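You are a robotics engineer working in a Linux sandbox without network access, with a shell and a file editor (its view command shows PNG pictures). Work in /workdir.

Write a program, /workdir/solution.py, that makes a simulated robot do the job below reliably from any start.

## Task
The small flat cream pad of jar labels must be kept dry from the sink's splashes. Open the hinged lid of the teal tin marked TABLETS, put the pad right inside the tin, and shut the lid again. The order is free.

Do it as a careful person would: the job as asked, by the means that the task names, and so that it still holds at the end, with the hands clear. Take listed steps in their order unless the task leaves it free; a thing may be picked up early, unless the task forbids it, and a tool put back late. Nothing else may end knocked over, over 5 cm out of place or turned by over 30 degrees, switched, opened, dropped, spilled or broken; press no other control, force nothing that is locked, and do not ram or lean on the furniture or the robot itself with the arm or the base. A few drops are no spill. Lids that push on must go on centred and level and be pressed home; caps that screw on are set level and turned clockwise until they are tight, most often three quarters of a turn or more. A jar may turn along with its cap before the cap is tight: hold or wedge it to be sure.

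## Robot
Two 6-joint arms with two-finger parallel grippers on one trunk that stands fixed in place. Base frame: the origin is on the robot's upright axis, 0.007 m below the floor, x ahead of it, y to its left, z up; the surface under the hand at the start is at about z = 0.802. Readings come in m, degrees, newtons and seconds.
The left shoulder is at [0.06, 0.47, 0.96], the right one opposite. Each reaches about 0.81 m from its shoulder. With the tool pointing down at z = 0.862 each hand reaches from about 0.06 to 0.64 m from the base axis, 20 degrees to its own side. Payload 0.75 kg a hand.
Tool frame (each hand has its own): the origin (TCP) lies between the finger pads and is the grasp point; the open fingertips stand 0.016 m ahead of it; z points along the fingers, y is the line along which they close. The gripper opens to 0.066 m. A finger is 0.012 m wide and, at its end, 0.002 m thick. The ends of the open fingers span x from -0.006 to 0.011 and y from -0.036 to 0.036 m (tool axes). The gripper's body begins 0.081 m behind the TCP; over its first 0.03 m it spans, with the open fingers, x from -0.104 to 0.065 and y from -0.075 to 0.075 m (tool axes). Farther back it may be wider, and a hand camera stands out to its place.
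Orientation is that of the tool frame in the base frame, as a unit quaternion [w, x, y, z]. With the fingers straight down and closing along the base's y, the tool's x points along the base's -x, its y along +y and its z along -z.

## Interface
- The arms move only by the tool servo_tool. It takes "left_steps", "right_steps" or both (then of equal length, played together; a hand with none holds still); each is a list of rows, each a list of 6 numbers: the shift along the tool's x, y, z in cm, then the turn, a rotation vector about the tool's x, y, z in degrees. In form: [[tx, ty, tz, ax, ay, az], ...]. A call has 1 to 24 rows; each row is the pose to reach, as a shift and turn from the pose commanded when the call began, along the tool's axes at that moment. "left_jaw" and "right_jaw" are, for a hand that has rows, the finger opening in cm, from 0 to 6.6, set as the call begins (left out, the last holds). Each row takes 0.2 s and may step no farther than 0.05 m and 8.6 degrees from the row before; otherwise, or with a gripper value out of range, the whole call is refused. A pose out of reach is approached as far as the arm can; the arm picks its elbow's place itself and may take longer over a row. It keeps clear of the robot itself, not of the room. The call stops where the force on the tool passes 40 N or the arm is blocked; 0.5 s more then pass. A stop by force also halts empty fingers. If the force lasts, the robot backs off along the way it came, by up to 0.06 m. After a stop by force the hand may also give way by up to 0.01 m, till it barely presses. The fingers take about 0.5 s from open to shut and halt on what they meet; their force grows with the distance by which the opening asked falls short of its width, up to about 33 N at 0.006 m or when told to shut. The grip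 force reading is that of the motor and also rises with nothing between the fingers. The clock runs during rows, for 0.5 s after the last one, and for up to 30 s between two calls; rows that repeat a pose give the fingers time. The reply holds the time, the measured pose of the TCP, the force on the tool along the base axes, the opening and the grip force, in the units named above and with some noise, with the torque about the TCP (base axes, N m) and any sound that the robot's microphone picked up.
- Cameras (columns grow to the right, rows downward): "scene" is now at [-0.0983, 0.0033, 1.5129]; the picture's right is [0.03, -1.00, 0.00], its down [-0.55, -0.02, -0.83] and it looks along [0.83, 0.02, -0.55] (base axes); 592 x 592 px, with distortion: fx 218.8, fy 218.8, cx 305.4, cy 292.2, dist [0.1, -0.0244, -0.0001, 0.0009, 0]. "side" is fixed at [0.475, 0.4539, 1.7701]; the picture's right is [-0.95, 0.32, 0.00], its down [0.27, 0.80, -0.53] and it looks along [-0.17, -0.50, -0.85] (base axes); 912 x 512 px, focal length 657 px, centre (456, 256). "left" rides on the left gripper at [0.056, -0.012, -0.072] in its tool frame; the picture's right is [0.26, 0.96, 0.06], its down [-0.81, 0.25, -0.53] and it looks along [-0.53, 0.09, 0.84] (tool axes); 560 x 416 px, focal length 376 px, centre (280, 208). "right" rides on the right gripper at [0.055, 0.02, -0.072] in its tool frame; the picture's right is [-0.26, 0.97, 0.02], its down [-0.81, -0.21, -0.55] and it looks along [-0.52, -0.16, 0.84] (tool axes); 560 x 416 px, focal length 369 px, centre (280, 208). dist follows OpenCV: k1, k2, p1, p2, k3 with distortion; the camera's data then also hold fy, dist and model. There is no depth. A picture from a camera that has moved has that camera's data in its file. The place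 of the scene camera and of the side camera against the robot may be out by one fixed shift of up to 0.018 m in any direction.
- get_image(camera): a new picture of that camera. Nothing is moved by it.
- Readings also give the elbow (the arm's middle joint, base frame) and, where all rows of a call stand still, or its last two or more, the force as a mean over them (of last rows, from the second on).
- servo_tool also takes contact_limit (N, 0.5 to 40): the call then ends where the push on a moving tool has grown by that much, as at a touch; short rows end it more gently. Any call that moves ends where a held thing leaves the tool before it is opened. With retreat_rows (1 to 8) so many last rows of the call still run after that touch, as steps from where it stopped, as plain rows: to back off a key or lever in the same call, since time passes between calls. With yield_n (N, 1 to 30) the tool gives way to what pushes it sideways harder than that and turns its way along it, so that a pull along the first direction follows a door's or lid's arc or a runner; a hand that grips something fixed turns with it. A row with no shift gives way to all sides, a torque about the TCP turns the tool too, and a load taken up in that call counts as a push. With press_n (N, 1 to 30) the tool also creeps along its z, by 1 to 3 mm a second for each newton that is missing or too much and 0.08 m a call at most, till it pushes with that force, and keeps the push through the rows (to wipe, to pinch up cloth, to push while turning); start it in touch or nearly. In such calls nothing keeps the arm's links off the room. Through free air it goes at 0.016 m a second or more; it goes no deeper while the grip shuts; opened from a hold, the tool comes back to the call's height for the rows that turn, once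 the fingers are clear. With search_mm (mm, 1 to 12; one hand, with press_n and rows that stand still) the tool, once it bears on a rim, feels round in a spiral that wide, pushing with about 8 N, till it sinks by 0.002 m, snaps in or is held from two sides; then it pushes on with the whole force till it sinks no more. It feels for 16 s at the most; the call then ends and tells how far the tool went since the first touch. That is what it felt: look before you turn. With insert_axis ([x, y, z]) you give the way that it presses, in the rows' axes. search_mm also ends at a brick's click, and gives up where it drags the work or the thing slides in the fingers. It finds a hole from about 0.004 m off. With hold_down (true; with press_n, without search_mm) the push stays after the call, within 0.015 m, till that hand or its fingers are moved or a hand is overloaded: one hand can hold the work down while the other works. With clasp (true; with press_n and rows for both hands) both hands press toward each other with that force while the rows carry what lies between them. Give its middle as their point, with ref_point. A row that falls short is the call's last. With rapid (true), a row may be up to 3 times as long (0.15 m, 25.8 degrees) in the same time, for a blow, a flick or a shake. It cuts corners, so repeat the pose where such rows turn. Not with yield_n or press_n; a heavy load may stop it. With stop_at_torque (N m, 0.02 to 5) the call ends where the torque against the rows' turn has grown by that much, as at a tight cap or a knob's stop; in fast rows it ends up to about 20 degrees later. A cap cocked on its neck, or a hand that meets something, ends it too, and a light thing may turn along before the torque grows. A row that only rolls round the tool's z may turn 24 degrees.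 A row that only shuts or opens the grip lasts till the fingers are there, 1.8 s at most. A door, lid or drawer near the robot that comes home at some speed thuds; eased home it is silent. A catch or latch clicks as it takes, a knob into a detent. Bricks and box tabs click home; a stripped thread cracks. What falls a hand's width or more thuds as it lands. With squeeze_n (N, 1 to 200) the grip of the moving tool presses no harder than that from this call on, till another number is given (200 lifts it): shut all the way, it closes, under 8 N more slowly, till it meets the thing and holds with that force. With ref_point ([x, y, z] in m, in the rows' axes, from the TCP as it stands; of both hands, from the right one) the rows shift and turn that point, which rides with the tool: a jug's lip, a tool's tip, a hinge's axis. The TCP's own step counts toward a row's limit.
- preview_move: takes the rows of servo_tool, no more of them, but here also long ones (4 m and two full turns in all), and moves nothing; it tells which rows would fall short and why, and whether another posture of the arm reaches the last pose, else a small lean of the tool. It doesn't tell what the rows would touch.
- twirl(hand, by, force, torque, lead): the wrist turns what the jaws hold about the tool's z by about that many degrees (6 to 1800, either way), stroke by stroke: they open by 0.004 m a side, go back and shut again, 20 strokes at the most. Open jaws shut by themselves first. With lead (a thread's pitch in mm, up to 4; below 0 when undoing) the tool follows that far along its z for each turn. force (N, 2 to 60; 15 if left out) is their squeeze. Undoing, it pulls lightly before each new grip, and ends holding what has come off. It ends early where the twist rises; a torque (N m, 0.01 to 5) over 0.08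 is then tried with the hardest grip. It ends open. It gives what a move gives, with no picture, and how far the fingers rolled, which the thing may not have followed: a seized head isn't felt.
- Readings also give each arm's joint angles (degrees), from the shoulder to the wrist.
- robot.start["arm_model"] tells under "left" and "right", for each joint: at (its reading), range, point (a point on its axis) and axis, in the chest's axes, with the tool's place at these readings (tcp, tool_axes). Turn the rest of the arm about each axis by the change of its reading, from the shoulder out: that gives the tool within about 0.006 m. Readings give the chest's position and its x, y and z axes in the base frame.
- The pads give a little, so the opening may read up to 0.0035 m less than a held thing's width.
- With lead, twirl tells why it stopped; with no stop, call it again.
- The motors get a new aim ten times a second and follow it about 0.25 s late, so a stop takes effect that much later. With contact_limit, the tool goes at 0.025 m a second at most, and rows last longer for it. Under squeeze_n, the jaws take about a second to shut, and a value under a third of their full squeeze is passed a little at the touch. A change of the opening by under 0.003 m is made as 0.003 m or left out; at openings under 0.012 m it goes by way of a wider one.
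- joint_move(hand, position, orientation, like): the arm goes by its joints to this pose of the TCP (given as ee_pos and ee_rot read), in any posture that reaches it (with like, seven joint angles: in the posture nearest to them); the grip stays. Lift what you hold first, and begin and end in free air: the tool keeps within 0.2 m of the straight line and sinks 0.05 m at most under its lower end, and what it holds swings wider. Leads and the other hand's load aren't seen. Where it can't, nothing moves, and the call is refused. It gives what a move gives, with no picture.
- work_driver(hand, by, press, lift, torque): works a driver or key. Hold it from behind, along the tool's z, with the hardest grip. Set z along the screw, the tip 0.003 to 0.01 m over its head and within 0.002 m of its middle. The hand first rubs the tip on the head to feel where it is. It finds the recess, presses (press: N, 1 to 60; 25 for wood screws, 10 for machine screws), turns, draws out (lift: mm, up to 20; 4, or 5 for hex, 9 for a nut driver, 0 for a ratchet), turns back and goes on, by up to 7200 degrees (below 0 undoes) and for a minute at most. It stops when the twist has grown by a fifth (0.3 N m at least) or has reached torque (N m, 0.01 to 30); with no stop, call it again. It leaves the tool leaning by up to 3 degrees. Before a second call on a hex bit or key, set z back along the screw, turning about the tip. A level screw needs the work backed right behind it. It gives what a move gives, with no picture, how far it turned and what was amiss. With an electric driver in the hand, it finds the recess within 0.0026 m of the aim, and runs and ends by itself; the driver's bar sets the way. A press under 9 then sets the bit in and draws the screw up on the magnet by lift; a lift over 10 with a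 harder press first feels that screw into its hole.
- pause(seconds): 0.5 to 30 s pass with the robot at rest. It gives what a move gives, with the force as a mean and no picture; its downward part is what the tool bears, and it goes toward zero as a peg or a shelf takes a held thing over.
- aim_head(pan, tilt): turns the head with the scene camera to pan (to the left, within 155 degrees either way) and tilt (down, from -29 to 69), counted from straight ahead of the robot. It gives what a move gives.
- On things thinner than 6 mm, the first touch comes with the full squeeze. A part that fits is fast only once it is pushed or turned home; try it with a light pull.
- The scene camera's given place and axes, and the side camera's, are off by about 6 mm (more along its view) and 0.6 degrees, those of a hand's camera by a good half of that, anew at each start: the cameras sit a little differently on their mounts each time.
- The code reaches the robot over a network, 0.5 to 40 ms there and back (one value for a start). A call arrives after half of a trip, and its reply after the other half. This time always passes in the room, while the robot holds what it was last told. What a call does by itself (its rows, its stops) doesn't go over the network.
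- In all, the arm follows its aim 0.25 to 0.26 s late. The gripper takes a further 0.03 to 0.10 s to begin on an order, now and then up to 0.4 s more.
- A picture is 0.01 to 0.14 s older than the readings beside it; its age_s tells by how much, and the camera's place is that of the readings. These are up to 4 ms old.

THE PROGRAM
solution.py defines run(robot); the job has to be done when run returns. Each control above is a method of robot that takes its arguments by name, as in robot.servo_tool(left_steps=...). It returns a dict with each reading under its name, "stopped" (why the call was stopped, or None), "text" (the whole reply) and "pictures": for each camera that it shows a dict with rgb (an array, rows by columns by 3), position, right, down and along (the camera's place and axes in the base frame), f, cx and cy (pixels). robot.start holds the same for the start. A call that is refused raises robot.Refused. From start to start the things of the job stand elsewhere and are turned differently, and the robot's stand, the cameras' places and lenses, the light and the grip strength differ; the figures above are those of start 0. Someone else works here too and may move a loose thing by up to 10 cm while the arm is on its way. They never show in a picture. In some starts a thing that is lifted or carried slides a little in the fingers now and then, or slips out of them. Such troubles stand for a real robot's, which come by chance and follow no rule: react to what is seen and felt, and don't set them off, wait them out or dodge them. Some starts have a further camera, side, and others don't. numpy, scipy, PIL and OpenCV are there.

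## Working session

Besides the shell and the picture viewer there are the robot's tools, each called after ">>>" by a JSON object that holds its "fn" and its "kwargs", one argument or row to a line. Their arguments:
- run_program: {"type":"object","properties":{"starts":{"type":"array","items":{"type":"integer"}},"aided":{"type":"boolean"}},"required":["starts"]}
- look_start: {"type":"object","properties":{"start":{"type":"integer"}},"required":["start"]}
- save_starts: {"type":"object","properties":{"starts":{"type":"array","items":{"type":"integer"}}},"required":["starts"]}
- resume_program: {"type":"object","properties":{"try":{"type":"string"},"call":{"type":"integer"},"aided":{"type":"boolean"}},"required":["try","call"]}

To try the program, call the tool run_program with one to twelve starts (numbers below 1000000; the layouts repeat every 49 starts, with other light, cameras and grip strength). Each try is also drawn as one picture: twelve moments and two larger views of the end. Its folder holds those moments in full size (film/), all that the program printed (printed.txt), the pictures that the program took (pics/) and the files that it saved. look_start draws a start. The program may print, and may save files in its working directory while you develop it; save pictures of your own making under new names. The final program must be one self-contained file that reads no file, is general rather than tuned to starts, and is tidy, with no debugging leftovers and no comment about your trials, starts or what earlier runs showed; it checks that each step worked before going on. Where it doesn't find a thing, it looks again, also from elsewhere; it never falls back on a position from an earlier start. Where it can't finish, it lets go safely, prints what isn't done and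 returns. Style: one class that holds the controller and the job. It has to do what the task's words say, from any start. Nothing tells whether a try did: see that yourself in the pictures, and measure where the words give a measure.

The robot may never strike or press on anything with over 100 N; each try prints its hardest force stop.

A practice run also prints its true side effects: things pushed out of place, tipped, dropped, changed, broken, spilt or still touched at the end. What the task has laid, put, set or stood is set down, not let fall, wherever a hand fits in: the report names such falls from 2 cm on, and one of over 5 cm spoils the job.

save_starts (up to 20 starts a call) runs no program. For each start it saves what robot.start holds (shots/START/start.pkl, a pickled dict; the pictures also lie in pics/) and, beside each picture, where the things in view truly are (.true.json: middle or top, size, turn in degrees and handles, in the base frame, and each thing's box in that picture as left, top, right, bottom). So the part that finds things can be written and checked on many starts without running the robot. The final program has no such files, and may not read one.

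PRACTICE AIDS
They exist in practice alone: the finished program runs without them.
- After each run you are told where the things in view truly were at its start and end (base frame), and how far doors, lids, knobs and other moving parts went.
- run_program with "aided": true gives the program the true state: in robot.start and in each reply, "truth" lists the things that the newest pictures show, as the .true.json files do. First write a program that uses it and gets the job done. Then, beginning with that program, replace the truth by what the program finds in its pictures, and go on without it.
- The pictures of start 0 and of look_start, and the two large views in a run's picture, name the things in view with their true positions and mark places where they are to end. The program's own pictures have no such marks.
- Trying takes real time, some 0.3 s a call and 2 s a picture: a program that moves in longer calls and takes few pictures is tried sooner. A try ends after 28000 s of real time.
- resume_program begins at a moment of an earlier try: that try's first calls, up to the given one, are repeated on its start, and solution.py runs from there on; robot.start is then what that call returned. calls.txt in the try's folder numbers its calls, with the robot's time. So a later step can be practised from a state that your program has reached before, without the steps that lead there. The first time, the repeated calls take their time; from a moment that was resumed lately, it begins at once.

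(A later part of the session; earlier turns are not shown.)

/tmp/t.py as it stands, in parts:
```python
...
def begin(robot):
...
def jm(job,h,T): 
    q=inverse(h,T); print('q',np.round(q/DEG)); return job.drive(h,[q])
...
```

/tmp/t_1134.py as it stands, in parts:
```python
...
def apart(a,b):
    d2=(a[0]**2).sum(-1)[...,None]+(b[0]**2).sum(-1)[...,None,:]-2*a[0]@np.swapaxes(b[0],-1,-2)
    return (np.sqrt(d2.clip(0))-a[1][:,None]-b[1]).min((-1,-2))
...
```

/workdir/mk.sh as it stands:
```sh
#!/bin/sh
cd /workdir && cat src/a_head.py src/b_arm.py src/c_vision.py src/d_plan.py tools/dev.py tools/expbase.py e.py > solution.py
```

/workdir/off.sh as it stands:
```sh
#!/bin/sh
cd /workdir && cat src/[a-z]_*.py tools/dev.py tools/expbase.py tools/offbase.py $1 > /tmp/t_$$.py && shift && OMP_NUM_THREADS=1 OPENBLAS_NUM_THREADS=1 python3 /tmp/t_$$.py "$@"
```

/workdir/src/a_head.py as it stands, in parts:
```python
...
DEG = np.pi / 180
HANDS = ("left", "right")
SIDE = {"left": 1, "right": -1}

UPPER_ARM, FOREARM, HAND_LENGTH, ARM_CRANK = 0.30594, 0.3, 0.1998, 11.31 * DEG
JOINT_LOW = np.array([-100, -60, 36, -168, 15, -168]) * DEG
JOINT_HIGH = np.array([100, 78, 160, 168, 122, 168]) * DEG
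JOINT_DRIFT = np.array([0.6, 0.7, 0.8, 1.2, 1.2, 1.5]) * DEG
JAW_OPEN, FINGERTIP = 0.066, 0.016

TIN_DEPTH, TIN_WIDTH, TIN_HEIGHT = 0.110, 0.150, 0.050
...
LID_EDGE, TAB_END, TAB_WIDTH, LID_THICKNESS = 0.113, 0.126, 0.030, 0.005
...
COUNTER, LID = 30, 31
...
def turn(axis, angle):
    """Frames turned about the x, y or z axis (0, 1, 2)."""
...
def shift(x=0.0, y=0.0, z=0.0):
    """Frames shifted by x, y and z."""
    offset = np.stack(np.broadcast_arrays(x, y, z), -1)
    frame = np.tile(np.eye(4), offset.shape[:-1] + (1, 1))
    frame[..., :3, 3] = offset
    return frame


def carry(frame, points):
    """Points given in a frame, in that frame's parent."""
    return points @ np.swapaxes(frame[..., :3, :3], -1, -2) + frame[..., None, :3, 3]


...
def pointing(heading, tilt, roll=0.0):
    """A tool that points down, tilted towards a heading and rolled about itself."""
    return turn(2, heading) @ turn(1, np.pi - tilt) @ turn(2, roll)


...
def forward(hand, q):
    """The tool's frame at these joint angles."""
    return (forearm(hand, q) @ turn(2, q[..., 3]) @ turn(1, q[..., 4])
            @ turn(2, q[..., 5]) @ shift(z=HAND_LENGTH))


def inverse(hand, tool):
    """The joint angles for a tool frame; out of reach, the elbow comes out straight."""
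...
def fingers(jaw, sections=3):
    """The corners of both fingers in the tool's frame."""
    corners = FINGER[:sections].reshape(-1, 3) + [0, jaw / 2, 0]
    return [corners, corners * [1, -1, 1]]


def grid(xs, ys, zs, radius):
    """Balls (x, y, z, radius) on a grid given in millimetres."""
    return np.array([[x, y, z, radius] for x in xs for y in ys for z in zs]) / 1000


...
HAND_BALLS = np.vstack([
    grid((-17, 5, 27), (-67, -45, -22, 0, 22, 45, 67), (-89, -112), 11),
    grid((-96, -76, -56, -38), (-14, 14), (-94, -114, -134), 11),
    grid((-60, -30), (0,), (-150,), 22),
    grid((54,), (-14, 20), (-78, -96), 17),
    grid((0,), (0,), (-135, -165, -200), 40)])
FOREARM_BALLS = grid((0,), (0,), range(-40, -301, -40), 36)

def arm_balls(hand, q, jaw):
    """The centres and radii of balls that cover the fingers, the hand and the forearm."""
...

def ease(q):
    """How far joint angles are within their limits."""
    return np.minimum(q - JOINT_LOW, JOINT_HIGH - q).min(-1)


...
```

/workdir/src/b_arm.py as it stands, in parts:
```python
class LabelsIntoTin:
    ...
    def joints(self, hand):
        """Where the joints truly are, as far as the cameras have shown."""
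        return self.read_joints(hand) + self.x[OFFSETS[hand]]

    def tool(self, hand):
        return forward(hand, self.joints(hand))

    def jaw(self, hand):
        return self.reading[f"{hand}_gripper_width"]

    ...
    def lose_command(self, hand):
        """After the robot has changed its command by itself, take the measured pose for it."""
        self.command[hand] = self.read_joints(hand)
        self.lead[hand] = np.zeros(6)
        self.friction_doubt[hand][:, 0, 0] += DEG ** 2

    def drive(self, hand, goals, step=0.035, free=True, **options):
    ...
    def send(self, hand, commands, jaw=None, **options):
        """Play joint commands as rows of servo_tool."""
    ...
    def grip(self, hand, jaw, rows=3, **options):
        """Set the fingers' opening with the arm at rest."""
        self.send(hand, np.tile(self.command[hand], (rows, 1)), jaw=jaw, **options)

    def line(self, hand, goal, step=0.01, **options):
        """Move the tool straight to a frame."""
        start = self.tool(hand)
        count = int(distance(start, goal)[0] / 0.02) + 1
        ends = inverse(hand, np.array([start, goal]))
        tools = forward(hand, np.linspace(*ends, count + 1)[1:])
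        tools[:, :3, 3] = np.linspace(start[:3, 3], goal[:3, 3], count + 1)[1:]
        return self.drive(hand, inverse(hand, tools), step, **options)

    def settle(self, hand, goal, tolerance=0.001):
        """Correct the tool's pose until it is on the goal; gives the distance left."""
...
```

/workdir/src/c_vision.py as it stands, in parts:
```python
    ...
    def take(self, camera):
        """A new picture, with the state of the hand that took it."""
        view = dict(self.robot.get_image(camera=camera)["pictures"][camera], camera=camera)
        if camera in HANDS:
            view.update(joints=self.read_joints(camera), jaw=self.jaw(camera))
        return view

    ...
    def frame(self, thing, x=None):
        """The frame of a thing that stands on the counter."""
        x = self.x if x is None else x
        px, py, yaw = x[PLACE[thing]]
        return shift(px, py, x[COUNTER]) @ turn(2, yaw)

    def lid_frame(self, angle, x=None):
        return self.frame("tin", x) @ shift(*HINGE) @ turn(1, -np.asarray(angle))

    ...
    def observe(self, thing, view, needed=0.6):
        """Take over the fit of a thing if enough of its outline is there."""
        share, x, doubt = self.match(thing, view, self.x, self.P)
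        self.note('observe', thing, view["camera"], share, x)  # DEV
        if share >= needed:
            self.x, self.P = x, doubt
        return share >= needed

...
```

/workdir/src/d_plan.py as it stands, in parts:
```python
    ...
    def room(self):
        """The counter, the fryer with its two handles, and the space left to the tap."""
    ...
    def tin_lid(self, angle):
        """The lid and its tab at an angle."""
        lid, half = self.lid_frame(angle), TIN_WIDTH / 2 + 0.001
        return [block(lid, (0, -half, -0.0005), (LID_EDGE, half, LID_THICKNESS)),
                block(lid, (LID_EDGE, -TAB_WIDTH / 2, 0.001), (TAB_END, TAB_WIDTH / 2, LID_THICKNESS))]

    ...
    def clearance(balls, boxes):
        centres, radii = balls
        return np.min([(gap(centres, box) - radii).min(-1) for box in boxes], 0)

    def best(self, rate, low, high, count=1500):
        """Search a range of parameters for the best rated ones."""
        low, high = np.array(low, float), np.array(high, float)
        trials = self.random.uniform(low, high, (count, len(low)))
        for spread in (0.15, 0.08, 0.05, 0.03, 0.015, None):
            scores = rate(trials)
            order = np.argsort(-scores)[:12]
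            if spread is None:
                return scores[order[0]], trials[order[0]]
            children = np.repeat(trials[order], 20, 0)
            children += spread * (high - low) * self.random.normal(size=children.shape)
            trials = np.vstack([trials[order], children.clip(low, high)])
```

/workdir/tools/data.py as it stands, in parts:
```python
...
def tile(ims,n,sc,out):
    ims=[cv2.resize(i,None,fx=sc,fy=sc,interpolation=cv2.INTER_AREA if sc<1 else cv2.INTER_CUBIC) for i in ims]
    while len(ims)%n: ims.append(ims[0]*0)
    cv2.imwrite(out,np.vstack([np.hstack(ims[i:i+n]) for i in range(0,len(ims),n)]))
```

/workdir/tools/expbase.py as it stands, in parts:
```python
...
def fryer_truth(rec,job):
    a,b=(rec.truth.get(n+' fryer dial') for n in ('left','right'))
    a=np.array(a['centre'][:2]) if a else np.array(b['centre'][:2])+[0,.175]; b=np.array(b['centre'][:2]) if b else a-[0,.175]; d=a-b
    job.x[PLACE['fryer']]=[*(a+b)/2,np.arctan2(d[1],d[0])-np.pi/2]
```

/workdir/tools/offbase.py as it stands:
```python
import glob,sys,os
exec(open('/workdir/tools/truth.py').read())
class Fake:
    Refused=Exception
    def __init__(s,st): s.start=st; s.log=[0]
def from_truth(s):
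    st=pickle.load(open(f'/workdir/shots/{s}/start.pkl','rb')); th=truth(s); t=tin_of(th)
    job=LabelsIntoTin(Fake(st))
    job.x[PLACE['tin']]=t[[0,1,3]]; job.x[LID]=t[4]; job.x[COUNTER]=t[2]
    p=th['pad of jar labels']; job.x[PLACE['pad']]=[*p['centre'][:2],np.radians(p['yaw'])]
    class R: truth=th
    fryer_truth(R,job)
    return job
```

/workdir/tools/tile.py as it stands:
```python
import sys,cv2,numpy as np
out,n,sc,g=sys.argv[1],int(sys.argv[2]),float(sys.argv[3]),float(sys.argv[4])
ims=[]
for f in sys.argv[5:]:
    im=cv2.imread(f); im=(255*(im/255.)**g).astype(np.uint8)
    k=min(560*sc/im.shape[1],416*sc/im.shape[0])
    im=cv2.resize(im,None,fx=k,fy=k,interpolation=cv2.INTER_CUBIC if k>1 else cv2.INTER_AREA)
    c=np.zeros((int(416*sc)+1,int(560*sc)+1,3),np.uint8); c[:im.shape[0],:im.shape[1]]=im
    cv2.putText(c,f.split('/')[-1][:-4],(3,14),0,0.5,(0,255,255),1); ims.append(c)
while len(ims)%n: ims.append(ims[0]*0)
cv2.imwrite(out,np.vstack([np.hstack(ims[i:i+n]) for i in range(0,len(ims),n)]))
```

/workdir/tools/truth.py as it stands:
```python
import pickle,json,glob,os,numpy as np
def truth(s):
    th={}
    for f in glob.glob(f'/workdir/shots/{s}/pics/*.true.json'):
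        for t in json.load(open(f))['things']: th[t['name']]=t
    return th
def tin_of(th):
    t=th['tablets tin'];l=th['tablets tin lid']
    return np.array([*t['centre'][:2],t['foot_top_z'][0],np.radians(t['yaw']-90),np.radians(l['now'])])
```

```bash
cd /workdir && python3 - <<'EOF'
exec(open('tools/truth.py').read())
for s in range(49):
    th=truth(s); print(s,[(n.split()[0][0]+n.split()[2][:2],np.round(t['centre'][:2],2).tolist(),t.get('yaw')) for n,t in th.items() if 'fryer' in n and len(n.split())>2],[n for n in th if 'fryer' not in n and 'tin' not in n and 'pad' not in n and 'bowl' not in n])
print(truth(0)['left fryer drawer'],truth(0)['left fryer dial'])
EOF
ls shots/0/pics shots/6/pics
```

```text
0 [('ldi', [0.57, 0.27], None), ('rdi', [0.58, 0.1], None), ('ldr', [0.61, 0.28], None), ('rdr', [0.62, 0.1], None)] ['dishwasher tablet']
1 [('ldi', [0.66, 0.16], None), ('rdi', [0.65, -0.02], None)] []
2 [('ldi', [0.54, 0.27], None), ('rdi', [0.56, 0.09], None), ('ldr', [0.58, 0.27], None), ('rdr', [0.6, 0.1], None)] []
3 [('ldi', [0.65, 0.21], None), ('rdi', [0.66, 0.03], None)] ['dishwasher tablet']
4 [('rdi', [0.62, 0.05], None), ('ldi', [0.63, 0.22], None)] []
5 [] ['dishwasher tablet']
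6 [('rdi', [0.61, 0.13], None), ('ldi', [0.6, 0.3], None), ('rdr', [0.65, 0.13], None)] []
7 [('rdi', [0.63, 0.04], None), ('ldi', [0.63, 0.21], None)] ['dishwasher tablet']
8 [] []
9 [('ldi', [0.58, 0.23], None), ('ldr', [0.62, 0.24], None)] []
10 [('ldi', [0.6, 0.24], None), ('rdi', [0.6, 0.07], None)] []
11 [('ldi', [0.57, 0.24], None), ('rdi', [0.57, 0.07], None), ('ldr', [0.62, 0.24], None), ('rdr', [0.62, 0.07], None)] ['tap spout']
12 [('ldi', [0.64, 0.26], None), ('rdi', [0.64, 0.09], None), ('ldr', [0.68, 0.26], None), ('rdr', [0.68, 0.09], None)] []
13 [('rdi', [0.63, 0.03], None), ('ldi', [0.65, 0.21], None)] []
14 [('rdi', [0.64, 0.09], None), ('ldi', [0.64, 0.26], None)] []
15 [('rdi', [0.56, 0.05], None), ('ldi', [0.55, 0.22], None), ('rdr', [0.6, 0.05], None), ('ldr', [0.6, 0.22], None)] ['dishwasher tablet']
16 [('rdi', [0.64, 0.13], None), ('ldi', [0.63, 0.31], None), ('rdr', [0.68, 0.14], None), ('ldr', [0.67, 0.31], None)] []
17 [('ldi', [0.56, 0.2], None), ('rdi', [0.56, 0.03], None), ('ldr', [0.61, 0.2], None), ('rdr', [0.6, 0.03], None)] ['dishwasher tablet', 'tap spout']
18 [('ldi', [0.53, 0.27], None), ('rdi', [0.55, 0.1], None), ('ldr', [0.57, 0.28], None), ('rdr', [0.59, 0.1], None)] ['dishwasher tablet']
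19 [('ldi', [0.5, 0.28], None), ('rdi', [0.61, 0.14], None), ('ldr', [0.54, 0.31], None), ('rdr', [0.64, 0.17], None)] ['dishwasher tablet']
20 [('rdi', [0.65, -0.03], None)] []
21 [('ldi', [0.58, 0.19], None), ('rdi', [0.58, 0.01], None), ('ldr', [0.62, 0.19], None), ('rdr', [0.62, 0.01], None)] ['dishwasher tablet']
22 [('rdi', [0.57, 0.17], None), ('ldi', [0.55, 0.34], None), ('rdr', [0.61, 0.17], None), ('ldr', [0.6, 0.35], None)] []
23 [('ldi', [0.58, 0.22], None), ('rdi', [0.59, 0.04], None), ('ldr', [0.63, 0.22], None), ('rdr', [0.63, 0.04], None)] ['dishwasher tablet']
24 [('ldi', [0.57, 0.32], None), ('rdi', [0.58, 0.15], None), ('ldr', [0.61, 0.32], None), ('rdr', [0.62, 0.15], None)] []
25 [('ldi', [0.58, 0.28], None), ('rdi', [0.59, 0.11], None), ('ldr', [0.62, 0.29], None), ('rdr', [0.64, 0.11], None)] []
26 [('ldi', [0.56, 0.24], None), ('rdi', [0.56, 0.07], None), ('ldr', [0.6, 0.24], None), ('rdr', [0.6, 0.07], None)] ['tap spout']
27 [('rdi', [0.65, -0.01], None)] []
28 [('ldi', [0.65, 0.2], None)] []
29 [('ldi', [0.53, 0.3], None), ('rdi', [0.55, 0.13], None), ('ldr', [0.57, 0.31], None), ('rdr', [0.59, 0.14], None)] []
30 [('rdi', [0.56, -0.04], None), ('rdr', [0.6, -0.04], None), ('ldi', [0.55, 0.13], None)] ['dishwasher tablet']
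31 [('ldi', [0.56, 0.33], None), ('rdi', [0.58, 0.16], None), ('ldr', [0.61, 0.34], None), ('rdr', [0.63, 0.16], None)] []
32 [('ldi', [0.6, 0.29], None), ('rdi', [0.62, 0.12], None), ('ldr', [0.64, 0.3], None), ('rdr', [0.66, 0.12], None)] ['dishwasher tablet']
33 [('ldi', [0.62, 0.16], None), ('rdi', [0.62, -0.02], None)] ['dishwasher tablet']
34 [('ldi', [0.65, 0.24], None)] []
35 [('ldi', [0.59, 0.3], None), ('rdi', [0.61, 0.12], None), ('ldr', [0.63, 0.3], None), ('rdr', [0.65, 0.13], None)] ['dishwasher tablet']
36 [('ldi', [0.59, 0.21], None), ('rdi', [0.58, 0.04], None), ('ldr', [0.63, 0.21], None), ('rdr', [0.62, 0.04], None)] ['dishwasher tablet', 'tap spout']
37 [('ldi', [0.57, 0.23], None), ('ldr', [0.62, 0.23], None)] []
38 [('ldi', [0.49, 0.25], None), ('ldr', [0.52, 0.28], None), ('rdi', [0.6, 0.12], None)] ['dishwasher tablet']
39 [('rdi', [0.64, 0.02], None)] ['dishwasher tablet']
40 [('ldi', [0.66, 0.18], None), ('rdi', [0.66, 0.01], None)] ['dishwasher tablet']
41 [('ldi', [0.61, 0.24], None)] []
42 [('rdi', [0.64, 0.1], None), ('ldi', [0.62, 0.28], None)] []
43 [('rdi', [0.62, -0.01], None), ('rdr', [0.66, -0.02], None)] []
44 [('rdi', [0.65, 0.09], None)] []
45 [('ldi', [0.64, 0.22], None), ('rdi', [0.64, 0.04], None)] ['dishwasher tablet']
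46 [('rdi', [0.58, 0.15], None), ('ldi', [0.57, 0.33], None), ('rdr', [0.62, 0.15], None), ('ldr', [0.61, 0.33], None)] []
47 [('ldi', [0.6, 0.16], None), ('rdi', [0.6, -0.01], None), ('ldr', [0.64, 0.16], None), ('rdr', [0.64, -0.01], None)] []
48 [('ldi', [0.59, 0.34], None), ('rdi', [0.6, 0.17], None), ('ldr', [0.63, 0.35], None)] []
{'name': 'left fryer drawer', 'centre': [0.614, 0.276, 0.994], 'handles': [[0.502, 0.269, 1.007]], 'moves': 'slides', 'axis': [-1.0, -0.06, 0.0], 'now': 0.0, 'shut_open': [0.0, 0.2], 'box': [181, 264, 370, 416]} {'name': 'left fryer dial', 'centre': [0.572, 0.273, 1.165], 'handles': [[0.568, 0.273, 1.166]], 'moves': 'turns', 'axis': [0.92, 0.06, -0.39], 'pivot': [0.576, 0.274, 1.163], 'now': 0.0, 'shut_open': [0.0, 240.0]}
shots/0/pics:
000_left.json
000_left.png
000_left.true.json
000_right.json
000_right.png
000_right.true.json
000_scene.json
000_scene.png
000_scene.true.json
000_side.json
000_side.png
000_side.true.json

shots/6/pics:
000_left.json
000_left.png
000_left.true.json
000_right.json
000_right.png
000_right.true.json
000_scene.json
000_scene.png
000_scene.true.json
000_side.json
000_side.png
000_side.true.json
```

```bash
cd /workdir && python3 - <<'EOF'
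s=open('tools/expbase.py').read()
s=s.replace("for n in ('left','right'))\n","for n in ('left','right'))\n    if not (a or b): a=dict(centre=[.68,.17])\n")
open('tools/expbase.py','w').write(s)
EOF
./off.sh /tmp/o.py
```

```text
1 phi   33 0.115 r 1 th -35 y  22 z 35 [53. 64. 44.] c [45.  5.  9.  4. 35. 34.] elb 56 56 1.6s
2 phi  -71 0.134 l 0 th -39 y -18 z 40 [-26.  63. -50.] c [17.  8.  5.  5. 36.  6.] elb 73 95 1.5s
4 phi  167 0.119 l 0 th  61 y  40 z 37 [  80.   63. -127.] c [27.  4.  7.  4. 53. 23.] elb 66 100 1.4s
6 phi   21 -0.132 r 0 th -46 y  -0 z 39 [  80.   57. -172.] c [ 26. -10.  -8.  -2. -19.  51.] elb 25 75 1.5s
8 phi  -36 -0.587 r 1 th -37 y  -0 z 41 [-30.  33. -44.] c [ 21. -20. -14.  29. -63. -63.] elb 0 0 1.5s
9 phi  100 0.107 l 0 th  58 y  38 z 39 [  80.   65. -126.] c [ 3.  4.  7.  3. 43. 43.] elb 79 60 1.4s
10 phi   94 0.031 l 0 th  59 y  25 z 40 [80. 67. 31.] c [-3.  4.  2. -3. 60.  6.] elb 72 39 1.5s
11 phi  170 0.104 l 0 th  63 y  28 z 31 [  80.   59. -117.] c [23.  7.  2.  2. 47. 13.] elb 78 104 1.5s
12 phi   94 -0.587 r 1 th -37 y  -0 z 41 [-30.  33. -44.] c [ 32.  15.   2.  -2. -63.  28.] elb 0 52 1.4s
13 phi   82 0.131 r 0 th -46 y  21 z 41 [24. 60. 48.] c [36. 17.  4.  5. 46. 20.] elb 67 94 1.4s
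14 phi  -66 0.112 l 0 th -46 y -17 z 40 [-28.  62.  92.] c [10. 11.  5.  5. 16. 61.] elb 45 75 1.5s
16 phi  126 0.111 l 0 th  62 y  40 z 39 [  80.   65. -125.] c [24.  4. 11.  3.  6. 43.] elb 109 64 1.4s
20 phi -113 0.093 r 0 th  47 y -40 z 35 [-80.  67.  20.] c [44.  4.  9.  3. 29. 33.] elb 92 55 1.5s
22 phi  -82 0.132 l 0 th -46 y -18 z 40 [-26.  55. -60.] c [19. 22.  4.  4. 50. 16.] elb 68 84 1.4s
24 phi  153 0.113 l 0 th   0 y  35 z 38 [51. 66. 38.] c [48.  5. 14.  4. 35. 32.] elb 56 79 1.3s
25 phi -137 0.111 l 0 th -46 y -23 z 41 [-27.  61. -31.] c [ 5. 13.  5.  5. 15. 39.] elb 45 81 1.5s
26 phi  155 0.116 l 1 th -15 y  20 z 41 [  41.   59. -120.] c [45. 15.  5.  4. 24. 34.] elb 50 68 1.6s
27 phi  -19 -0.587 l 0 th  47 y  -0 z 41 [39. 38. 64.] c [-11.  -1.  87. -20. -63. -63.] elb 0 0 1.5s
28 phi   71 0.114 r 0 th -46 y  21 z 41 [24. 60. 48.] c [22. 17.  4.  5. 20. 44.] elb 47 70 1.5s
29 phi  -83 0.133 l 1 th -43 y  23 z 41 [ 4. 59. 40.] c [20. 22.  4.  5. 42. 64.] elb 79 74 1.5s
31 phi  109 -0.036 l 1 th  -4 y  39 z 34 [80. 71. 34.] c [ 1. -8. 19. -3. 28. -8.] elb 60 31 1.4s
34 phi  -99 0.015 r 1 th  35 y -40 z 32 [-80.  70.  -2.] c [45. -2. 17. -3. 26. -3.] elb 51 34 1.5s
37 phi -178 0.108 l 0 th  63 y  40 z 36 [  80.   61. -126.] c [23. 11.  7.  4. 33. 37.] elb 58 113 1.5s
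42 phi -156 0.095 r 1 th  54 y -36 z 30 [-80.  64.  19.] c [16.  4.  7.  2. 34.  5.] elb 71 100 1.4s
43 phi -137 0.111 r 0 th  -4 y -35 z 41 [-43.  66. -39.] c [48.  7.  5.  4. 25. 33.] elb 50 55 1.5s
44 phi -115 0.105 r 0 th  49 y -37 z 25 [ -80.   60. -127.] c [44.  3.  4.  4. 17. 52.] elb 90 70 1.6s
46 phi   98 -0.234 l 1 th  -2 y  40 z 35 [80. 80. 10.] c [ -3. -27.  26.  -2. -10. -27.] elb 31 20 1.4s
47 phi  -35 -0.587 r 1 th -37 y  -0 z 41 [-30.  33. -44.] c [  5. -13. -34.   1.  13. -63.] elb 43 0 1.5s
48 phi -162 0.130 l 0 th -23 y  19 z 41 [ 21.  62. 130.] c [35.  4.  4.  5. 51. 28.] elb 65 78 1.5s
```

```bash
cd /workdir && python3 - <<'EOF'
s=open('src/a_head.py').read()
s=s.replace('''def grid(xs, ys, zs, radius):''','''def tip_first(tool, jaw, direction):
    """Tools shifted so that the fingertips' foremost corner in a direction lies at the origin."""
    corners = carry(tool, np.vstack(fingers(jaw, 1)))
    foremost = np.take_along_axis(corners, (corners @ direction).argmax(-1)[..., None, None], -2)
    return shift(*np.moveaxis(-foremost[..., 0, :], -1, 0)) @ tool


def grid(xs, ys, zs, radius):''')
s=s.replace('''    grid((-17, 5, 27), (-67, -45, -22, 0, 22, 45, 67), (-89, -112), 11),
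    grid((-96, -76, -56, -38), (-14, 14), (-94, -114, -134), 11),
    grid((-60, -30), (0,), (-150,), 22),
    grid((54,), (-14, 20), (-78, -96), 17),
    grid((0,), (0,), (-135, -165, -200), 40)])
FOREARM_BALLS = grid((0,), (0,), range(-40, -301, -40), 36)''','''    grid((-17, 5, 27), (-67, -45, -22, 0, 22, 45, 67), (-89, -112), 15),
    grid((-96, -76, -56, -38), (-14, 14), (-94, -114, -134), 15),
    grid((-60, -30), (0,), (-150,), 26),
    grid((54,), (-14, 20), (-78, -96), 21),
    grid((0,), (0,), (-135, -165, -200), 44)])
FOREARM_BALLS = grid((0,), (0,), range(-40, -301, -40), 42)''')
s=s.replace('''def ease(q):''','''def apart(balls, others):
    """The least distance between two sets of balls, from every other one of them."""
    (a, radii), (b, other_radii) = ((np.float32(c[..., ::2, :]), r[::2]) for c, r in (balls, others))
    squares = (a ** 2).sum(-1)[..., None] + (b ** 2).sum(-1) - 2 * a @ b.T
    return ((np.sqrt(squares.clip(0)) - np.float32(other_radii)).min(-1) - radii).min(-1)


def ease(q):''')
s=s.replace('''SIDE = {"left": 1, "right": -1}
''','''SIDE = {"left": 1, "right": -1}
OTHER = {"left": "right", "right": "left"}
UP = np.array([0.0, 0.0, 1.0])
''')
open('src/a_head.py','w').write(s)
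s=open('src/b_arm.py').read()
s=s.replace("self.friction_doubt[hand][:, 0, 0] += DEG ** 2\n","self.friction_doubt[hand][:, 0, 0] += (3 * DEG) ** 2\n")
s=s.replace('''    def line(self''','''    def press(self, hand, direction, force, rows=10, **options):
        """Push in a direction of the base frame with a force."""
        axis = direction @ forward(hand, self.command[hand])[:3, :3]
        self.send(hand, np.tile(self.command[hand], (rows, 1)), press_n=force,
                  insert_axis=axis.tolist(), **options)
        self.lose_command(hand)

    def line(self''')
open('src/b_arm.py','w').write(s)
s=open('src/d_plan.py').read()
s=s.replace('''    def best(self''','''    def margin(self, hand, q, jaw, boxes=(), other=None):
        """How far joint paths (trials by poses) keep from the joints' limits and from all things."""
        balls = arm_balls(hand, q, jaw)
        if other is None:
            other = self.joints(OTHER[hand])
        margin = np.min([self.clearance(balls, [*self.room(), *boxes]), 0.1 * ease(q),
                         apart(balls, arm_balls(OTHER[hand], other, JAW_OPEN)) - 0.015], (0, 2))
        return margin - 0.1 * (np.abs(np.diff(q, axis=1)) > np.pi / 2).any((1, 2))

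    @staticmethod
    def comfort(q):
        """A small bonus for a bent elbow and wrist, where the arm is stiffer and feels better."""
        return 0.005 * (np.minimum(q[..., 2] - 75 * DEG, 0) + np.minimum(q[..., 4] - 30 * DEG, 0)).min(1)

    def best(self''')
open('src/d_plan.py','w').write(s)
EOF
cat > src/e_lid.py <<'EOF'

    # ---------------------------------------------------------------- the lid

    def prying(self, p):
        """Tools with the lower fingertip on the front wall and the upper one under the tab."""
        across, height, heading, tilt, roll = np.moveaxis(p, -1, 0)
        return (self.frame("tin") @ shift(TIN_DEPTH / 2, across, height) @ turn(2, np.pi)
                @ tip_first(pointing(heading, tilt, roll), PRY_JAW, [1, 0, 0]))

    def plan_pry(self, hand):
        front = self.frame("tin")[:3, 0]
        lid, tab = self.tin_lid(0)
        core = tab[0] @ shift(-0.002), tab[1] - [0.002, 0, -0.002]

        def rate(p):
            tools = self.prying(p)
            q = inverse(hand, np.stack([tools, shift(*0.01 * front) @ tools @ shift(z=-0.05)], 1))
            rise = tools[:, :3, 1] * np.sign(tools[:, 2:3, 1])
            beside = self.clearance(arm_balls(hand, q[:, 0], PRY_JAW), [tab])
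            before = self.clearance(arm_balls(hand, q[:, 0], PRY_JAW), [lid])
            lifting = self.clearance(arm_balls(hand, q[:, 0], PRY_JAW + 0.012), [core])
            margin = np.minimum(self.margin(hand, q, PRY_JAW + 0.02), 2 * before)
            return (np.minimum(margin, 0.006) + self.comfort(q) + 0.03 * (rise[:, 2] - 0.7)
                    - 0.1 * np.abs(rise @ front - 0.16) - np.abs(beside - 0.004)
                    - 2 * lifting.clip(0))

        return self.best(rate, [-0.03, 0.03, -1.4, 0.7, -np.pi], [0.03, 0.032, 1.4, 1.3, np.pi], 4000)

    def holding(self, p):
        """Tools with their shut fingertips on the lid, next to the hinge."""
        across, heading, tilt, roll = np.moveaxis(p, -1, 0)
        return (self.lid_frame(0) @ shift(0.008, across, LID_THICKNESS)
                @ tip_first(pointing(heading, tilt, roll), 0, -UP))

    def plan_hold(self, hand, other):
        def rate(p):
            q = inverse(hand, shift(z=np.array([0, 0.05])) @ self.holding(p)[:, None])
            margin = self.margin(hand, q, 0, other=other)
            return np.minimum(margin, 0.012) + 2 * self.comfort(q) - 0.1 * np.abs(p[:, 0])

        return self.best(rate, [-0.05, -np.pi, 0, -np.pi], [0.05, np.pi, 1.0, np.pi])
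EOF
sed -i 's/^JAW_OPEN, FINGERTIP = 0.066, 0.016/JAW_OPEN, PRY_JAW, FINGERTIP = 0.066, 0.013, 0.016/' src/a_head.py
sed -i 's#src/a_head.py src/b_arm.py src/c_vision.py src/d_plan.py#src/[a-z]_*.py#' mk.sh
cat > /tmp/o.py <<'EOF'
for s in range(49):
    job=from_truth(s)
    if job.x[LID]>.02: continue
    job.joints=lambda h: inverse(h,shift(.25,.45*SIDE[h],1.16)@pointing(0,0))
    t0=time.time(); res=[]
    for h in HANDS:
        sc,p=job.plan_pry(h); q=inverse(h,job.prying(p)); s2,p2=job.plan_hold(OTHER[h],q); res.append((min(sc,s2),sc,s2,h,p,p2,q))
    _,sc,s2,h,p,p2,q=max(res,key=lambda r:r[0]); T=job.prying(p)
    print(s,'phi %4.0f'%((job.x[34]/DEG+180)%360-180),'%.1f %.1f'%(sc*1e3,s2*1e3),h[0],np.round(p[:2]*1e3),np.round(p[2:]/DEG),'rise %.2f m %.0f'%(abs(T[2,1]),1e3*job.margin(h,q[None,None],.033)[0]),'elb %.0f %.0f'%(q[2]/DEG,inverse(OTHER[h],job.holding(p2))[2]/DEG),'hold',round(p2[0]*1e3),round(p2[2]/DEG),'%.1fs'%(time.time()-t0))
EOF
./off.sh /tmp/o.py
```

```text
1 phi   33 2.2 12.0 l [17. 31.] [57. 63. 62.] rise 0.79 m 5 elb 56 89 hold 0 50 4.6s
2 phi  -71 1.4 12.0 r [-26.  32.] [-39.  60. -46.] rise 0.62 m 6 elb 100 90 hold 0 37 4.1s
4 phi  167 8.4 10.0 l [-25.  31.] [-61.  61. 115.] rise 0.79 m 10 elb 82 69 hold 0 57 4.3s
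6 phi   21 -5.8 12.0 l [23. 32.] [80. 57. 75.] rise 0.81 m -6 elb 79 80 hold 0 57 4.1s
8 phi  -36 8.4 9.8 r [-25.  32.] [-63.  64. 113.] rise 0.83 m 6 elb 68 69 hold 0 57 4.3s
9 phi  100 7.1 12.0 l [26. 31.] [  58.   61. -117.] rise 0.78 m 10 elb 88 85 hold 0 57 4.4s
10 phi   94 7.2 12.0 l [26. 31.] [  63.   62. -113.] rise 0.81 m 9 elb 90 82 hold 0 56 4.4s
11 phi  170 8.0 11.6 l [-25.  31.] [-63.  63. 113.] rise 0.82 m 7 elb 99 78 hold 1 57 4.4s
12 phi   94 8.7 11.4 l [24. 30.] [  62.   63. -114.] rise 0.81 m 7 elb 109 77 hold 1 57 4.2s
13 phi   82 7.6 12.0 l [24. 30.] [  59.   63. -115.] rise 0.81 m 6 elb 100 84 hold 0 56 4.2s
14 phi  -66 7.0 12.0 r [-25.  31.] [-51.  64. 121.] rise 0.77 m 6 elb 92 84 hold 0 56 4.3s
16 phi  126 5.8 9.2 l [25. 30.] [47. 62. 55.] rise 0.72 m 7 elb 97 65 hold 0 57 4.3s
20 phi -113 7.9 11.0 r [-24.  32.] [-62.  63. 114.] rise 0.81 m 8 elb 96 74 hold 0 57 4.1s
22 phi  -82 7.6 12.0 r [-24.  30.] [-60.  63. 114.] rise 0.82 m 6 elb 92 86 hold 0 36 4.1s
24 phi  153 7.6 10.0 l [-24.  30.] [-61.  59. 116.] rise 0.77 m 14 elb 104 69 hold 1 57 3.9s
25 phi -137 8.7 12.0 r [24. 31.] [  61.   63. -115.] rise 0.81 m 6 elb 85 85 hold 0 41 4.2s
26 phi  155 7.9 12.0 r [25. 31.] [  56.   63. -118.] rise 0.79 m 8 elb 81 81 hold 0 46 5.0s
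27 phi  -19 -5.7 8.0 r [-24.  32.] [-80.  58. 105.] rise 0.82 m 19 elb 58 58 hold 0 57 4.2s
28 phi   71 5.1 12.0 l [24. 31.] [46. 63. 54.] rise 0.72 m 6 elb 86 86 hold 0 56 4.3s
29 phi  -83 7.9 12.0 r [-25.  31.] [-59.  64. 116.] rise 0.81 m 6 elb 101 99 hold 0 33 4.3s
31 phi  109 6.4 10.4 l [27. 31.] [  54.   59. -121.] rise 0.73 m 16 elb 115 72 hold 2 57 4.2s
34 phi  -99 8.3 10.5 r [-24.  31.] [-65.  64. 111.] rise 0.84 m 4 elb 87 72 hold -1 57 4.3s
37 phi -178 6.1 12.0 l [-26.  31.] [-47.  63. 125.] rise 0.73 m 8 elb 100 81 hold 0 55 4.2s
42 phi -156 7.8 5.7 r [25. 31.] [  59.   61. -117.] rise 0.78 m 11 elb 74 79 hold -50 55 4.5s
43 phi -137 8.8 11.7 r [24. 31.] [  61.   62. -115.] rise 0.81 m 8 elb 93 78 hold 0 57 4.3s
44 phi -115 8.2 12.0 r [-26.  31.] [-59.  62. 116.] rise 0.79 m 10 elb 87 80 hold 0 57 4.3s
46 phi   98 8.0 11.1 l [24. 30.] [  57.   62. -117.] rise 0.79 m 7 elb 106 75 hold 0 57 4.1s
47 phi  -35 9.2 10.9 r [-24.  31.] [-63.  64. 113.] rise 0.83 m 6 elb 88 74 hold 0 57 4.1s
48 phi -162 6.8 12.0 r [25. 31.] [  64.   63. -112.] rise 0.83 m 6 elb 82 86 hold 0 30 4.2s
```

```bash
cd /workdir && cat > e.py <<'EOF'
def run(robot):
    rec,job=begin(robot); fryer_truth(rec,job)
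    try:
        res=[]
        for h in HANDS*2:
            sc,p=job.plan_pry(h); q=inverse(h,job.prying(p)); s2,p2=job.plan_hold(OTHER[h],q); res.append((min(sc,s2),h,p,p2))
        sc,h,p,p2=max(res,key=lambda r:r[0]); g=OTHER[h]; print(sc,h,p,p2)
        n=job.frame('tin')[:3,0]; F=job.frame('tin')[:3,:3].T
        pry=lambda out=0,back=0: shift(*out*n)@job.prying(p)@shift(z=-back)
        hold=lambda up=0: shift(z=up)@job.holding(p2)
        jm(job,g,hold(.07)); job.observe('tin',job.take(g),.35)
        jm(job,h,pry(.01,.08)); job.observe('tin',job.take(h),.35)
        job.line(h,pry(.008,.035)); job.observe('tin',job.take(h),.35); job.grip(h,PRY_JAW)
        job.line(g,hold(.02)); job.observe('tin',job.take(g),.35); job.grip(g,0); job.settle(g,hold(.006))
        job.line(g,hold(0),.003,free=False); job.press(g,-UP,15,hold_down=True)
        job.settle(h,pry(.003,.02)); job.settle(h,pry(.003)); job.take(h)
        def rep(i): print(' pry',(F@(job.tool(h)-pry())[:3,3]*1000).round(1),(F@job.reading[h+'_force']).round(0),'hold',(F@job.reading[g+'_force']).round(0),(F@(job.tool(g)-hold())[:3,3]*1000).round(0),job.jaw(h),job.reading[h+'_grasp_force'],end=' '); job.take('scene'); t=rec.truth['tablets tin']; print(i,t['centre'],t['yaw'],t.get('tilt'),'lid',rec.truth['tablets tin lid']['now'])
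        rep('at')
        job.line(h,pry(-.004),.003,free=False); rep('in')
        def push(hand,d): job.send(hand,inverse(hand,shift(*d)@forward(hand,job.command[hand]))[None].repeat(2,0))
        for i in range(2): push(h,-.004*n); rep('in')
        job.take(h)
        for j in (.02,.026,.032,.04):
            job.grip(h,j); rep('jaw'); print(job.reading['text'].split('sound')[1:] or '',end='')
        job.take(h); job.take(g)
        job.line(g,hold(.06)); job.grip(h,PRY_JAW); job.line(h,pry(.006)); job.line(h,pry(.01,.08)); rep('off')
    finally: pickle.dump(rec.log,open('log.pkl','wb'))
EOF
./mk.sh
```

```text
(no output)
```

>>> {"fn": "run_program", "kwargs": {
  "starts": [2,37],
  "aided": true
}}

```text
start 2: the program ran to its end; ended at 62 s after 49 calls; force stops 3, the hardest at 42 N; side effects: none; picture: runs/016_start2/film.png
truly, at the start (base frame, m): tablets tin lid middle [0.373, 0.051, 0.966], turned to -0.0 degrees (shut 0.0, open 100.0); pad of jar labels middle [0.382, 0.239, 0.915], turned -98.0 degrees; tablets tin middle [0.373, 0.052, 0.937], turned 19.0 degrees; left fryer dial middle [0.543, 0.268, 1.16], turned to 0.0 degrees (shut 0.0, open 240.0); right fryer dial middle [0.557, 0.094, 1.16], turned to 0.0 degrees (shut 0.0, open 240.0); left fryer drawer middle [0.585, 0.272, 0.989], slid to 0.0 (shut 0.0, open 0.2); right fryer drawer middle [0.599, 0.097, 0.989], slid to 0.0 (shut 0.0, open 0.2); washing-up bowl middle [0.541, -0.667, 0.876], turned -86.0 degrees; air fryer middle [0.685, 0.192, 1.065], turned -86.0 degrees
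truly, at the end (base frame, m): tablets tin lid middle [0.37, 0.066, 0.966], turned to -0.0 degrees (shut 0.0, open 100.0); pad of jar labels middle [0.382, 0.239, 0.915], turned -98.0 degrees; tablets tin middle [0.369, 0.067, 0.937], turned 17.0 degrees; right fryer dial middle [0.557, 0.094, 1.16], turned to 0.0 degrees (shut 0.0, open 240.0); right fryer drawer middle [0.599, 0.097, 0.989], slid to 0.0 (shut 0.0, open 0.2); left fryer dial middle [0.543, 0.268, 1.16], turned to 0.0 degrees (shut 0.0, open 240.0); left fryer drawer middle [0.585, 0.272, 0.989], slid to 0.0 (shut 0.0, open 0.2); air fryer middle [0.685, 0.192, 1.065], turned -86.0 degrees
truly, parts that move: tablets tin lid turns from 0 (shut) to 100 (open) degrees: -0 at the start, -0 to -0 on the way, -0 at the end; left fryer dial turns from 0 (shut) to 240 (open) degrees: 0 at the start, 0 to 0 on the way, 0 at the end; right fryer dial turns from 0 (shut) to 240 (open) degrees: 0 at the start, 0 to 0 on the way, 0 at the end; left fryer drawer slides from 0 (shut) to 200 (open) mm: 0 at the start, 0 to 0 on the way, 0 at the end; right fryer drawer slides from 0 (shut) to 200 (open) mm: 0 at the start, 0 to 0 on the way, 0 at the end; tap spout turns from -40 (shut) to 40 (open) degrees: 35 at the start, 35 to 35 on the way, 35 at the end; hot tap turns from 0 (shut) to 80 (open) degrees: 0 at the start, 0 to 0 on the way, 0 at the end; cold tap turns from 0 (shut) to 80 (open) degrees: 0 at the start, 0 to 0 on the way, 0 at the end
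0 fingers/left 0.72 mount [-1.1  4.  -0.4]
0 fingers/right 1.00 mount [ 1.9 -3.8 -4.2]
truth [0.373 0.052] [-71.  -0.] 0.912
0.005844492448292673 right [-0.0233  0.0301 -1.1392  1.1076  1.9392] [ 0.      0.222   0.6396 -1.8896]
q [-49.  10.  89.  -8.  45. -95.]
6 tin/left 0.68 at 0.373 0.051 -70 z0 0.912 lid 0.2 rel [ 2.1 -7.7  2.6] dq [ 1.  -0.5  0.6 -1.5  1.  -1.4]
q [  63.   10.  117. -119.   19. -120.]
10 tin/right 0.71 at 0.373 0.051 -71 z0 0.912 lid 0.2 rel [-10.4  10.    3.3] dq [ 0.8 -0.1  0.  -1.2 -0.8 -3.1]
12 tin/right 0.66 at 0.373 0.051 -71 z0 0.912 lid 0.2 rel [-3.9  3.  -3.4] dq [ 2.   1.   0.  -2.2  1.5 -2.4]
15 tin/left 0.59 at 0.372 0.051 -70 z0 0.912 lid 0.1 rel [2.8 1.7 0.2] dq [ 2.1  0.  -0.3 -3.7  2.2  0.1]
STOP 21 stopped in row 2 (right hand): the force on the tool passed its limit at 40 N (the readings are from after the stop); the commanded pose is now the measured one
 pry [ 1.7  2.4 13.4] [-2. -1. 27.] hold [ 1. -1.  1.] [ 4.  3. -1.] 0.0156 6.1 at [0.373, 0.052, 0.937] 17.0 0 lid -0.0
 pry [ 1.8  5.9 11.9] [ 18. -12.  27.] hold [-0. -0. -0.] [ 4.  3. -1.] 0.0179 10.9 in [0.373, 0.053, 0.937] 17.0 0 lid -0.0
 pry [ 1.2  7.9 11.8] [ 21. -10.  28.] hold [ 0. -0. -1.] [ 4.  3. -1.] 0.018 10.2 in [0.373, 0.053, 0.937] 17.0 0 lid -0.0
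 pry [ 0.5  8.9 12. ] [ 22. -11.  27.] hold [ 0. -1.  0.] [ 4.  3. -1.] 0.018 10.5 in [0.373, 0.053, 0.937] 17.0 0 lid -0.0
 pry [ -9.4  -2.1 -24.6] [ 6. -3. 10.] hold [ 0. -1.  0.] [ 4.  3. -1.] 0.0187 0.1 jaw [0.369, 0.067, 0.937] 17.0 0 lid -0.0
 pry [ -9.   -1.1 -22.9] [ 7. -0. 10.] hold [-0. -1.  1.] [ 4.  3. -1.] 0.0229 0.0 jaw [0.369, 0.067, 0.937] 17.0 0 lid -0.0
 pry [ -8.7   0.7 -20.5] [ 5.  0. 12.] hold [-0. -0. -0.] [ 4.  3. -1.] 0.0293 0.0 jaw [0.369, 0.067, 0.937] 17.0 0 lid -0.0
 pry [ -8.2   2.2 -17.2] [ 4.  4. 14.] hold [-1.  0.  0.] [ 4.  3. -1.] 0.0366 0.0 jaw [0.369, 0.067, 0.937] 17.0 0 lid -0.0
STOP 47 stopped in row 4 (right hand): the force on the tool passed its limit at 42 N (the readings are from after the stop); the commanded pose is now the measured one
STOP 48 stopped in row 4 (right hand): the force on the tool passed its limit at 40 N (the readings are from after the stop); the commanded pose is now the measured one
 pry [-12.  -17.5 -14. ] [  6. -10.   2.] hold [-2. -0. -1.] [-1. -0. 63.] 0.0102 0.0 off [0.369, 0.067, 0.937] 17.0 0 lid -0.0

start 37: the program ran to its end; ended at 59 s after 51 calls; force stops 0; side effects: none; picture: runs/016_start37/film.png
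truly, at the start (base frame, m): tablets tin lid middle [0.393, -0.035, 0.97], turned to -0.0 degrees (shut 0.0, open 100.0); pad of jar labels middle [0.374, 0.172, 0.92], turned 18.0 degrees; tablets tin middle [0.394, -0.035, 0.942], turned -88.0 degrees; left fryer dial middle [0.573, 0.226, 1.164], turned to 0.0 degrees (shut 0.0, open 240.0); left fryer drawer middle [0.615, 0.227, 0.994], slid to 0.0 (shut 0.0, open 0.2); washing-up bowl middle [0.515, -0.716, 0.881], turned -87.0 degrees
truly, at the end (base frame, m): tablets tin lid middle [0.4, -0.043, 0.97], turned to -0.0 degrees (shut 0.0, open 100.0); pad of jar labels middle [0.374, 0.172, 0.92], turned 18.0 degrees; tablets tin middle [0.401, -0.043, 0.942], turned -81.0 degrees; right fryer drawer middle [0.621, 0.052, 0.994], slid to 0.0 (shut 0.0, open 0.2); right fryer dial middle [0.579, 0.051, 1.164], turned to 0.0 degrees (shut 0.0, open 240.0); left fryer drawer middle [0.615, 0.227, 0.994], slid to 0.0 (shut 0.0, open 0.2); left fryer dial middle [0.573, 0.226, 1.164], turned to 0.0 degrees (shut 0.0, open 240.0); air fryer middle [0.711, 0.143, 1.069], turned -88.0 degrees
truly, parts that move: tablets tin lid turns from 0 (shut) to 100 (open) degrees: -0 at the start, -0 to 0.1 on the way, -0 at the end; left fryer dial turns from 0 (shut) to 240 (open) degrees: 0 at the start, 0 to 0 on the way, 0 at the end; left fryer drawer slides from 0 (shut) to 200 (open) mm: 0 at the start, 0 to 0 on the way, 0 at the end; right fryer dial turns from 0 (shut) to 240 (open) degrees: 0 at the start, 0 to 0 on the way, 0 at the end; right fryer drawer slides from 0 (shut) to 200 (open) mm: 0 at the start, 0 to 0 on the way, 0 at the end
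0 fingers/left 0.79 mount [-1.4  1.  -2.2]
0 fingers/right 0.99 mount [-2.4  2.3  7.7]
truth [ 0.394 -0.035] [-178.   -0.] 0.917
0.006057550605772788 left [-0.0257  0.0313 -0.8339  1.1103  2.1494] [ 0.     -1.7927  1.      0.734 ]
q [ 36.  29.  73.  55.  44. -30.]
6 tin/right 0.98 at 0.394 -0.035 -178 z0 0.917 lid -0.1 rel [-6.7  4.3  0.2] dq [ 0.1  0.2  0.3 -0.6  0.6 -0.9]
q [-76.  13. 113. 102.  27.   5.]
9 tin/left 0.98 at 0.394 -0.035 -178 z0 0.917 lid -0.0 rel [ 7.2 -8.7  0.8] dq [-0.6 -0.1 -0.3  0.3 -0.5 -0.1]
11 tin/left 0.87 at 0.394 -0.035 -178 z0 0.917 lid -0.0 rel [1.2 0.6 0.5] dq [-0.7 -0.1 -0.2  0.5 -0.5 -0.4]
14 tin/right 0.99 at 0.394 -0.035 -178 z0 0.917 lid -0.1 rel [-0.5 -1.1  1.1] dq [ 0.2  0.   0.2 -1.4  0.7 -0.1]
 pry [ 3.4  0.7 -0.3] [  4. -13.   3.] hold [-2.  0. 18.] [-0. -2.  1.] 0.0137 0.0 at [0.394, -0.035, 0.942] -88.0 0 lid -0.0
 pry [ 1.3  2.2 -0.4] [ 11. -14.   3.] hold [-2.  1. 18.] [-1. -2.  1.] 0.0133 0.0 in [0.394, -0.035, 0.942] -88.0 0 lid -0.0
 pry [ 0.7  2.9 -0.6] [ 14. -14.   3.] hold [-2.  1. 20.] [-1. -2.  1.] 0.013 0.0 in [0.395, -0.035, 0.942] -87.0 0 lid -0.0
 pry [-0.2  4.4 -1.1] [ 16. -15.   3.] hold [-2. -1. 17.] [-2. -2.  1.] 0.013 0.0 in [0.396, -0.035, 0.942] -87.0 0 lid -0.0
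 pry [ 0.   4.7 -1.1] [1. 1. 1.] hold [-2.  0. 19.] [-3. -1.  1.] 0.0194 0.1 jaw [0.397, -0.037, 0.942] -86.0 0 lid 0.0
 pry [ 0.3  4.7 -1.2] [-1.  2. -0.] hold [-2. -0. 18.] [-4. -1.  0.] 0.0256 0.1 jaw [0.398, -0.039, 0.942] -84.0 0 lid 0.0
 pry [ 0.8  4.9 -1.5] [-2.  1. -1.] hold [-5. -1. 19.] [-4. -0.  1.] 0.0302 0.1 jaw [0.399, -0.04, 0.942] -83.0 0 lid 0.0
 pry [ 1.5  4.9 -1.8] [2. 1. 0.] hold [-5. -1. 20.] [-5.  1.  1.] 0.0392 0.1 jaw [0.4, -0.042, 0.942] -81.0 0 lid 0.1
 pry [ 58.2 -52.4  34.4] [-5. 15. -5.] hold [ 1.  1. -8.] [ 1.  2. 30.] 0.013 0.1 off [0.401, -0.043, 0.942] -81.0 0 lid -0.0
```

```bash
cd /workdir && python3 - <<'EOF'
import pickle,numpy as np
for s,idx in ((37,(19,33,35)),(2,(20,21,22,23))):
    L=pickle.load(open(f'runs/016_start{s}/log.pkl','rb'))
    for i in idx:
        r=L[i]; k=r['_call'][1]; print(s,i,r['_call'][0],{a:(np.round(b,2).tolist()[-1:],len(b)) if 'steps' in a else b for a,b in k.items()}); print('   ',[l for l in r['text'].split('\n') if not l.startswith(('left_','right_','chest','head','time'))])
EOF
ls runs/016_start2/ runs/016_start2/pics | grep png; python3 tools/tile.py v/a.png 3 0.8 1 runs/016_start2/fit_01*.png runs/016_start2/fit_006*.png $(ls runs/016_start2/pics/*right.png | sed -n 4p) runs/016_start2/fit_000_fingers_right.png
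```

```text
37 19 servo_tool {'right_steps': ([[0.14, -0.29, -0.01, 0.3, 0.43, 0.12]], 1)}
    ["right joints allow a turn about the tool's z of: [220.0, -130.0]"]
37 33 get_image {'camera': 'scene'}
    ['taken']
37 35 get_image {'camera': 'scene'}
    ['taken']
2 20 servo_tool {'right_steps': ([[-0.89, -0.86, 1.85, 1.92, -1.46, 0.59]], 4)}
    ["right joints allow a turn about the tool's z of: [280.0, -60.0]"]
2 21 servo_tool {'right_steps': ([[-0.99, -0.79, 0.47, 0.58, -1.07, -0.93]], 2)}
    ["right joints allow a turn about the tool's z of: [280.0, -60.0]", 'stops so far: 1, the hardest at 40 N', 'stopped in row 2 (right hand): the force on the tool passed its limit at 40 N (the readings are from after the stop); the commanded pose is now the measured one']
2 22 servo_tool {'right_steps': ([[-1.0, -1.02, 2.73, 1.42, -1.4, -1.15]], 4)}
    ["right joints allow a turn about the tool's z of: [280.0, -60.0]", 'stops so far: 1, the hardest at 40 N']
2 23 servo_tool {'right_steps': ([[-0.54, -1.81, 0.38, 1.94, -0.54, -1.83]], 2)}
    ["right joints allow a turn about the tool's z of: [280.0, -60.0]", 'stops so far: 1, the hardest at 40 N']
film.png
fit_000_fingers_left.png
fit_000_fingers_right.png
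fit_006_tin_left.png
fit_010_tin_right.png
fit_012_tin_right.png
fit_015_tin_left.png
000_left.png
000_right.png
000_scene.png
000_side.png
005_scene.png
008_left.png
014_right.png
016_right.png
020_left.png
033_right.png
034_scene.png
036_scene.png
038_scene.png
040_scene.png
041_right.png
043_scene.png
045_scene.png
047_scene.png
049_scene.png
050_right.png
051_left.png
057_scene.png
```

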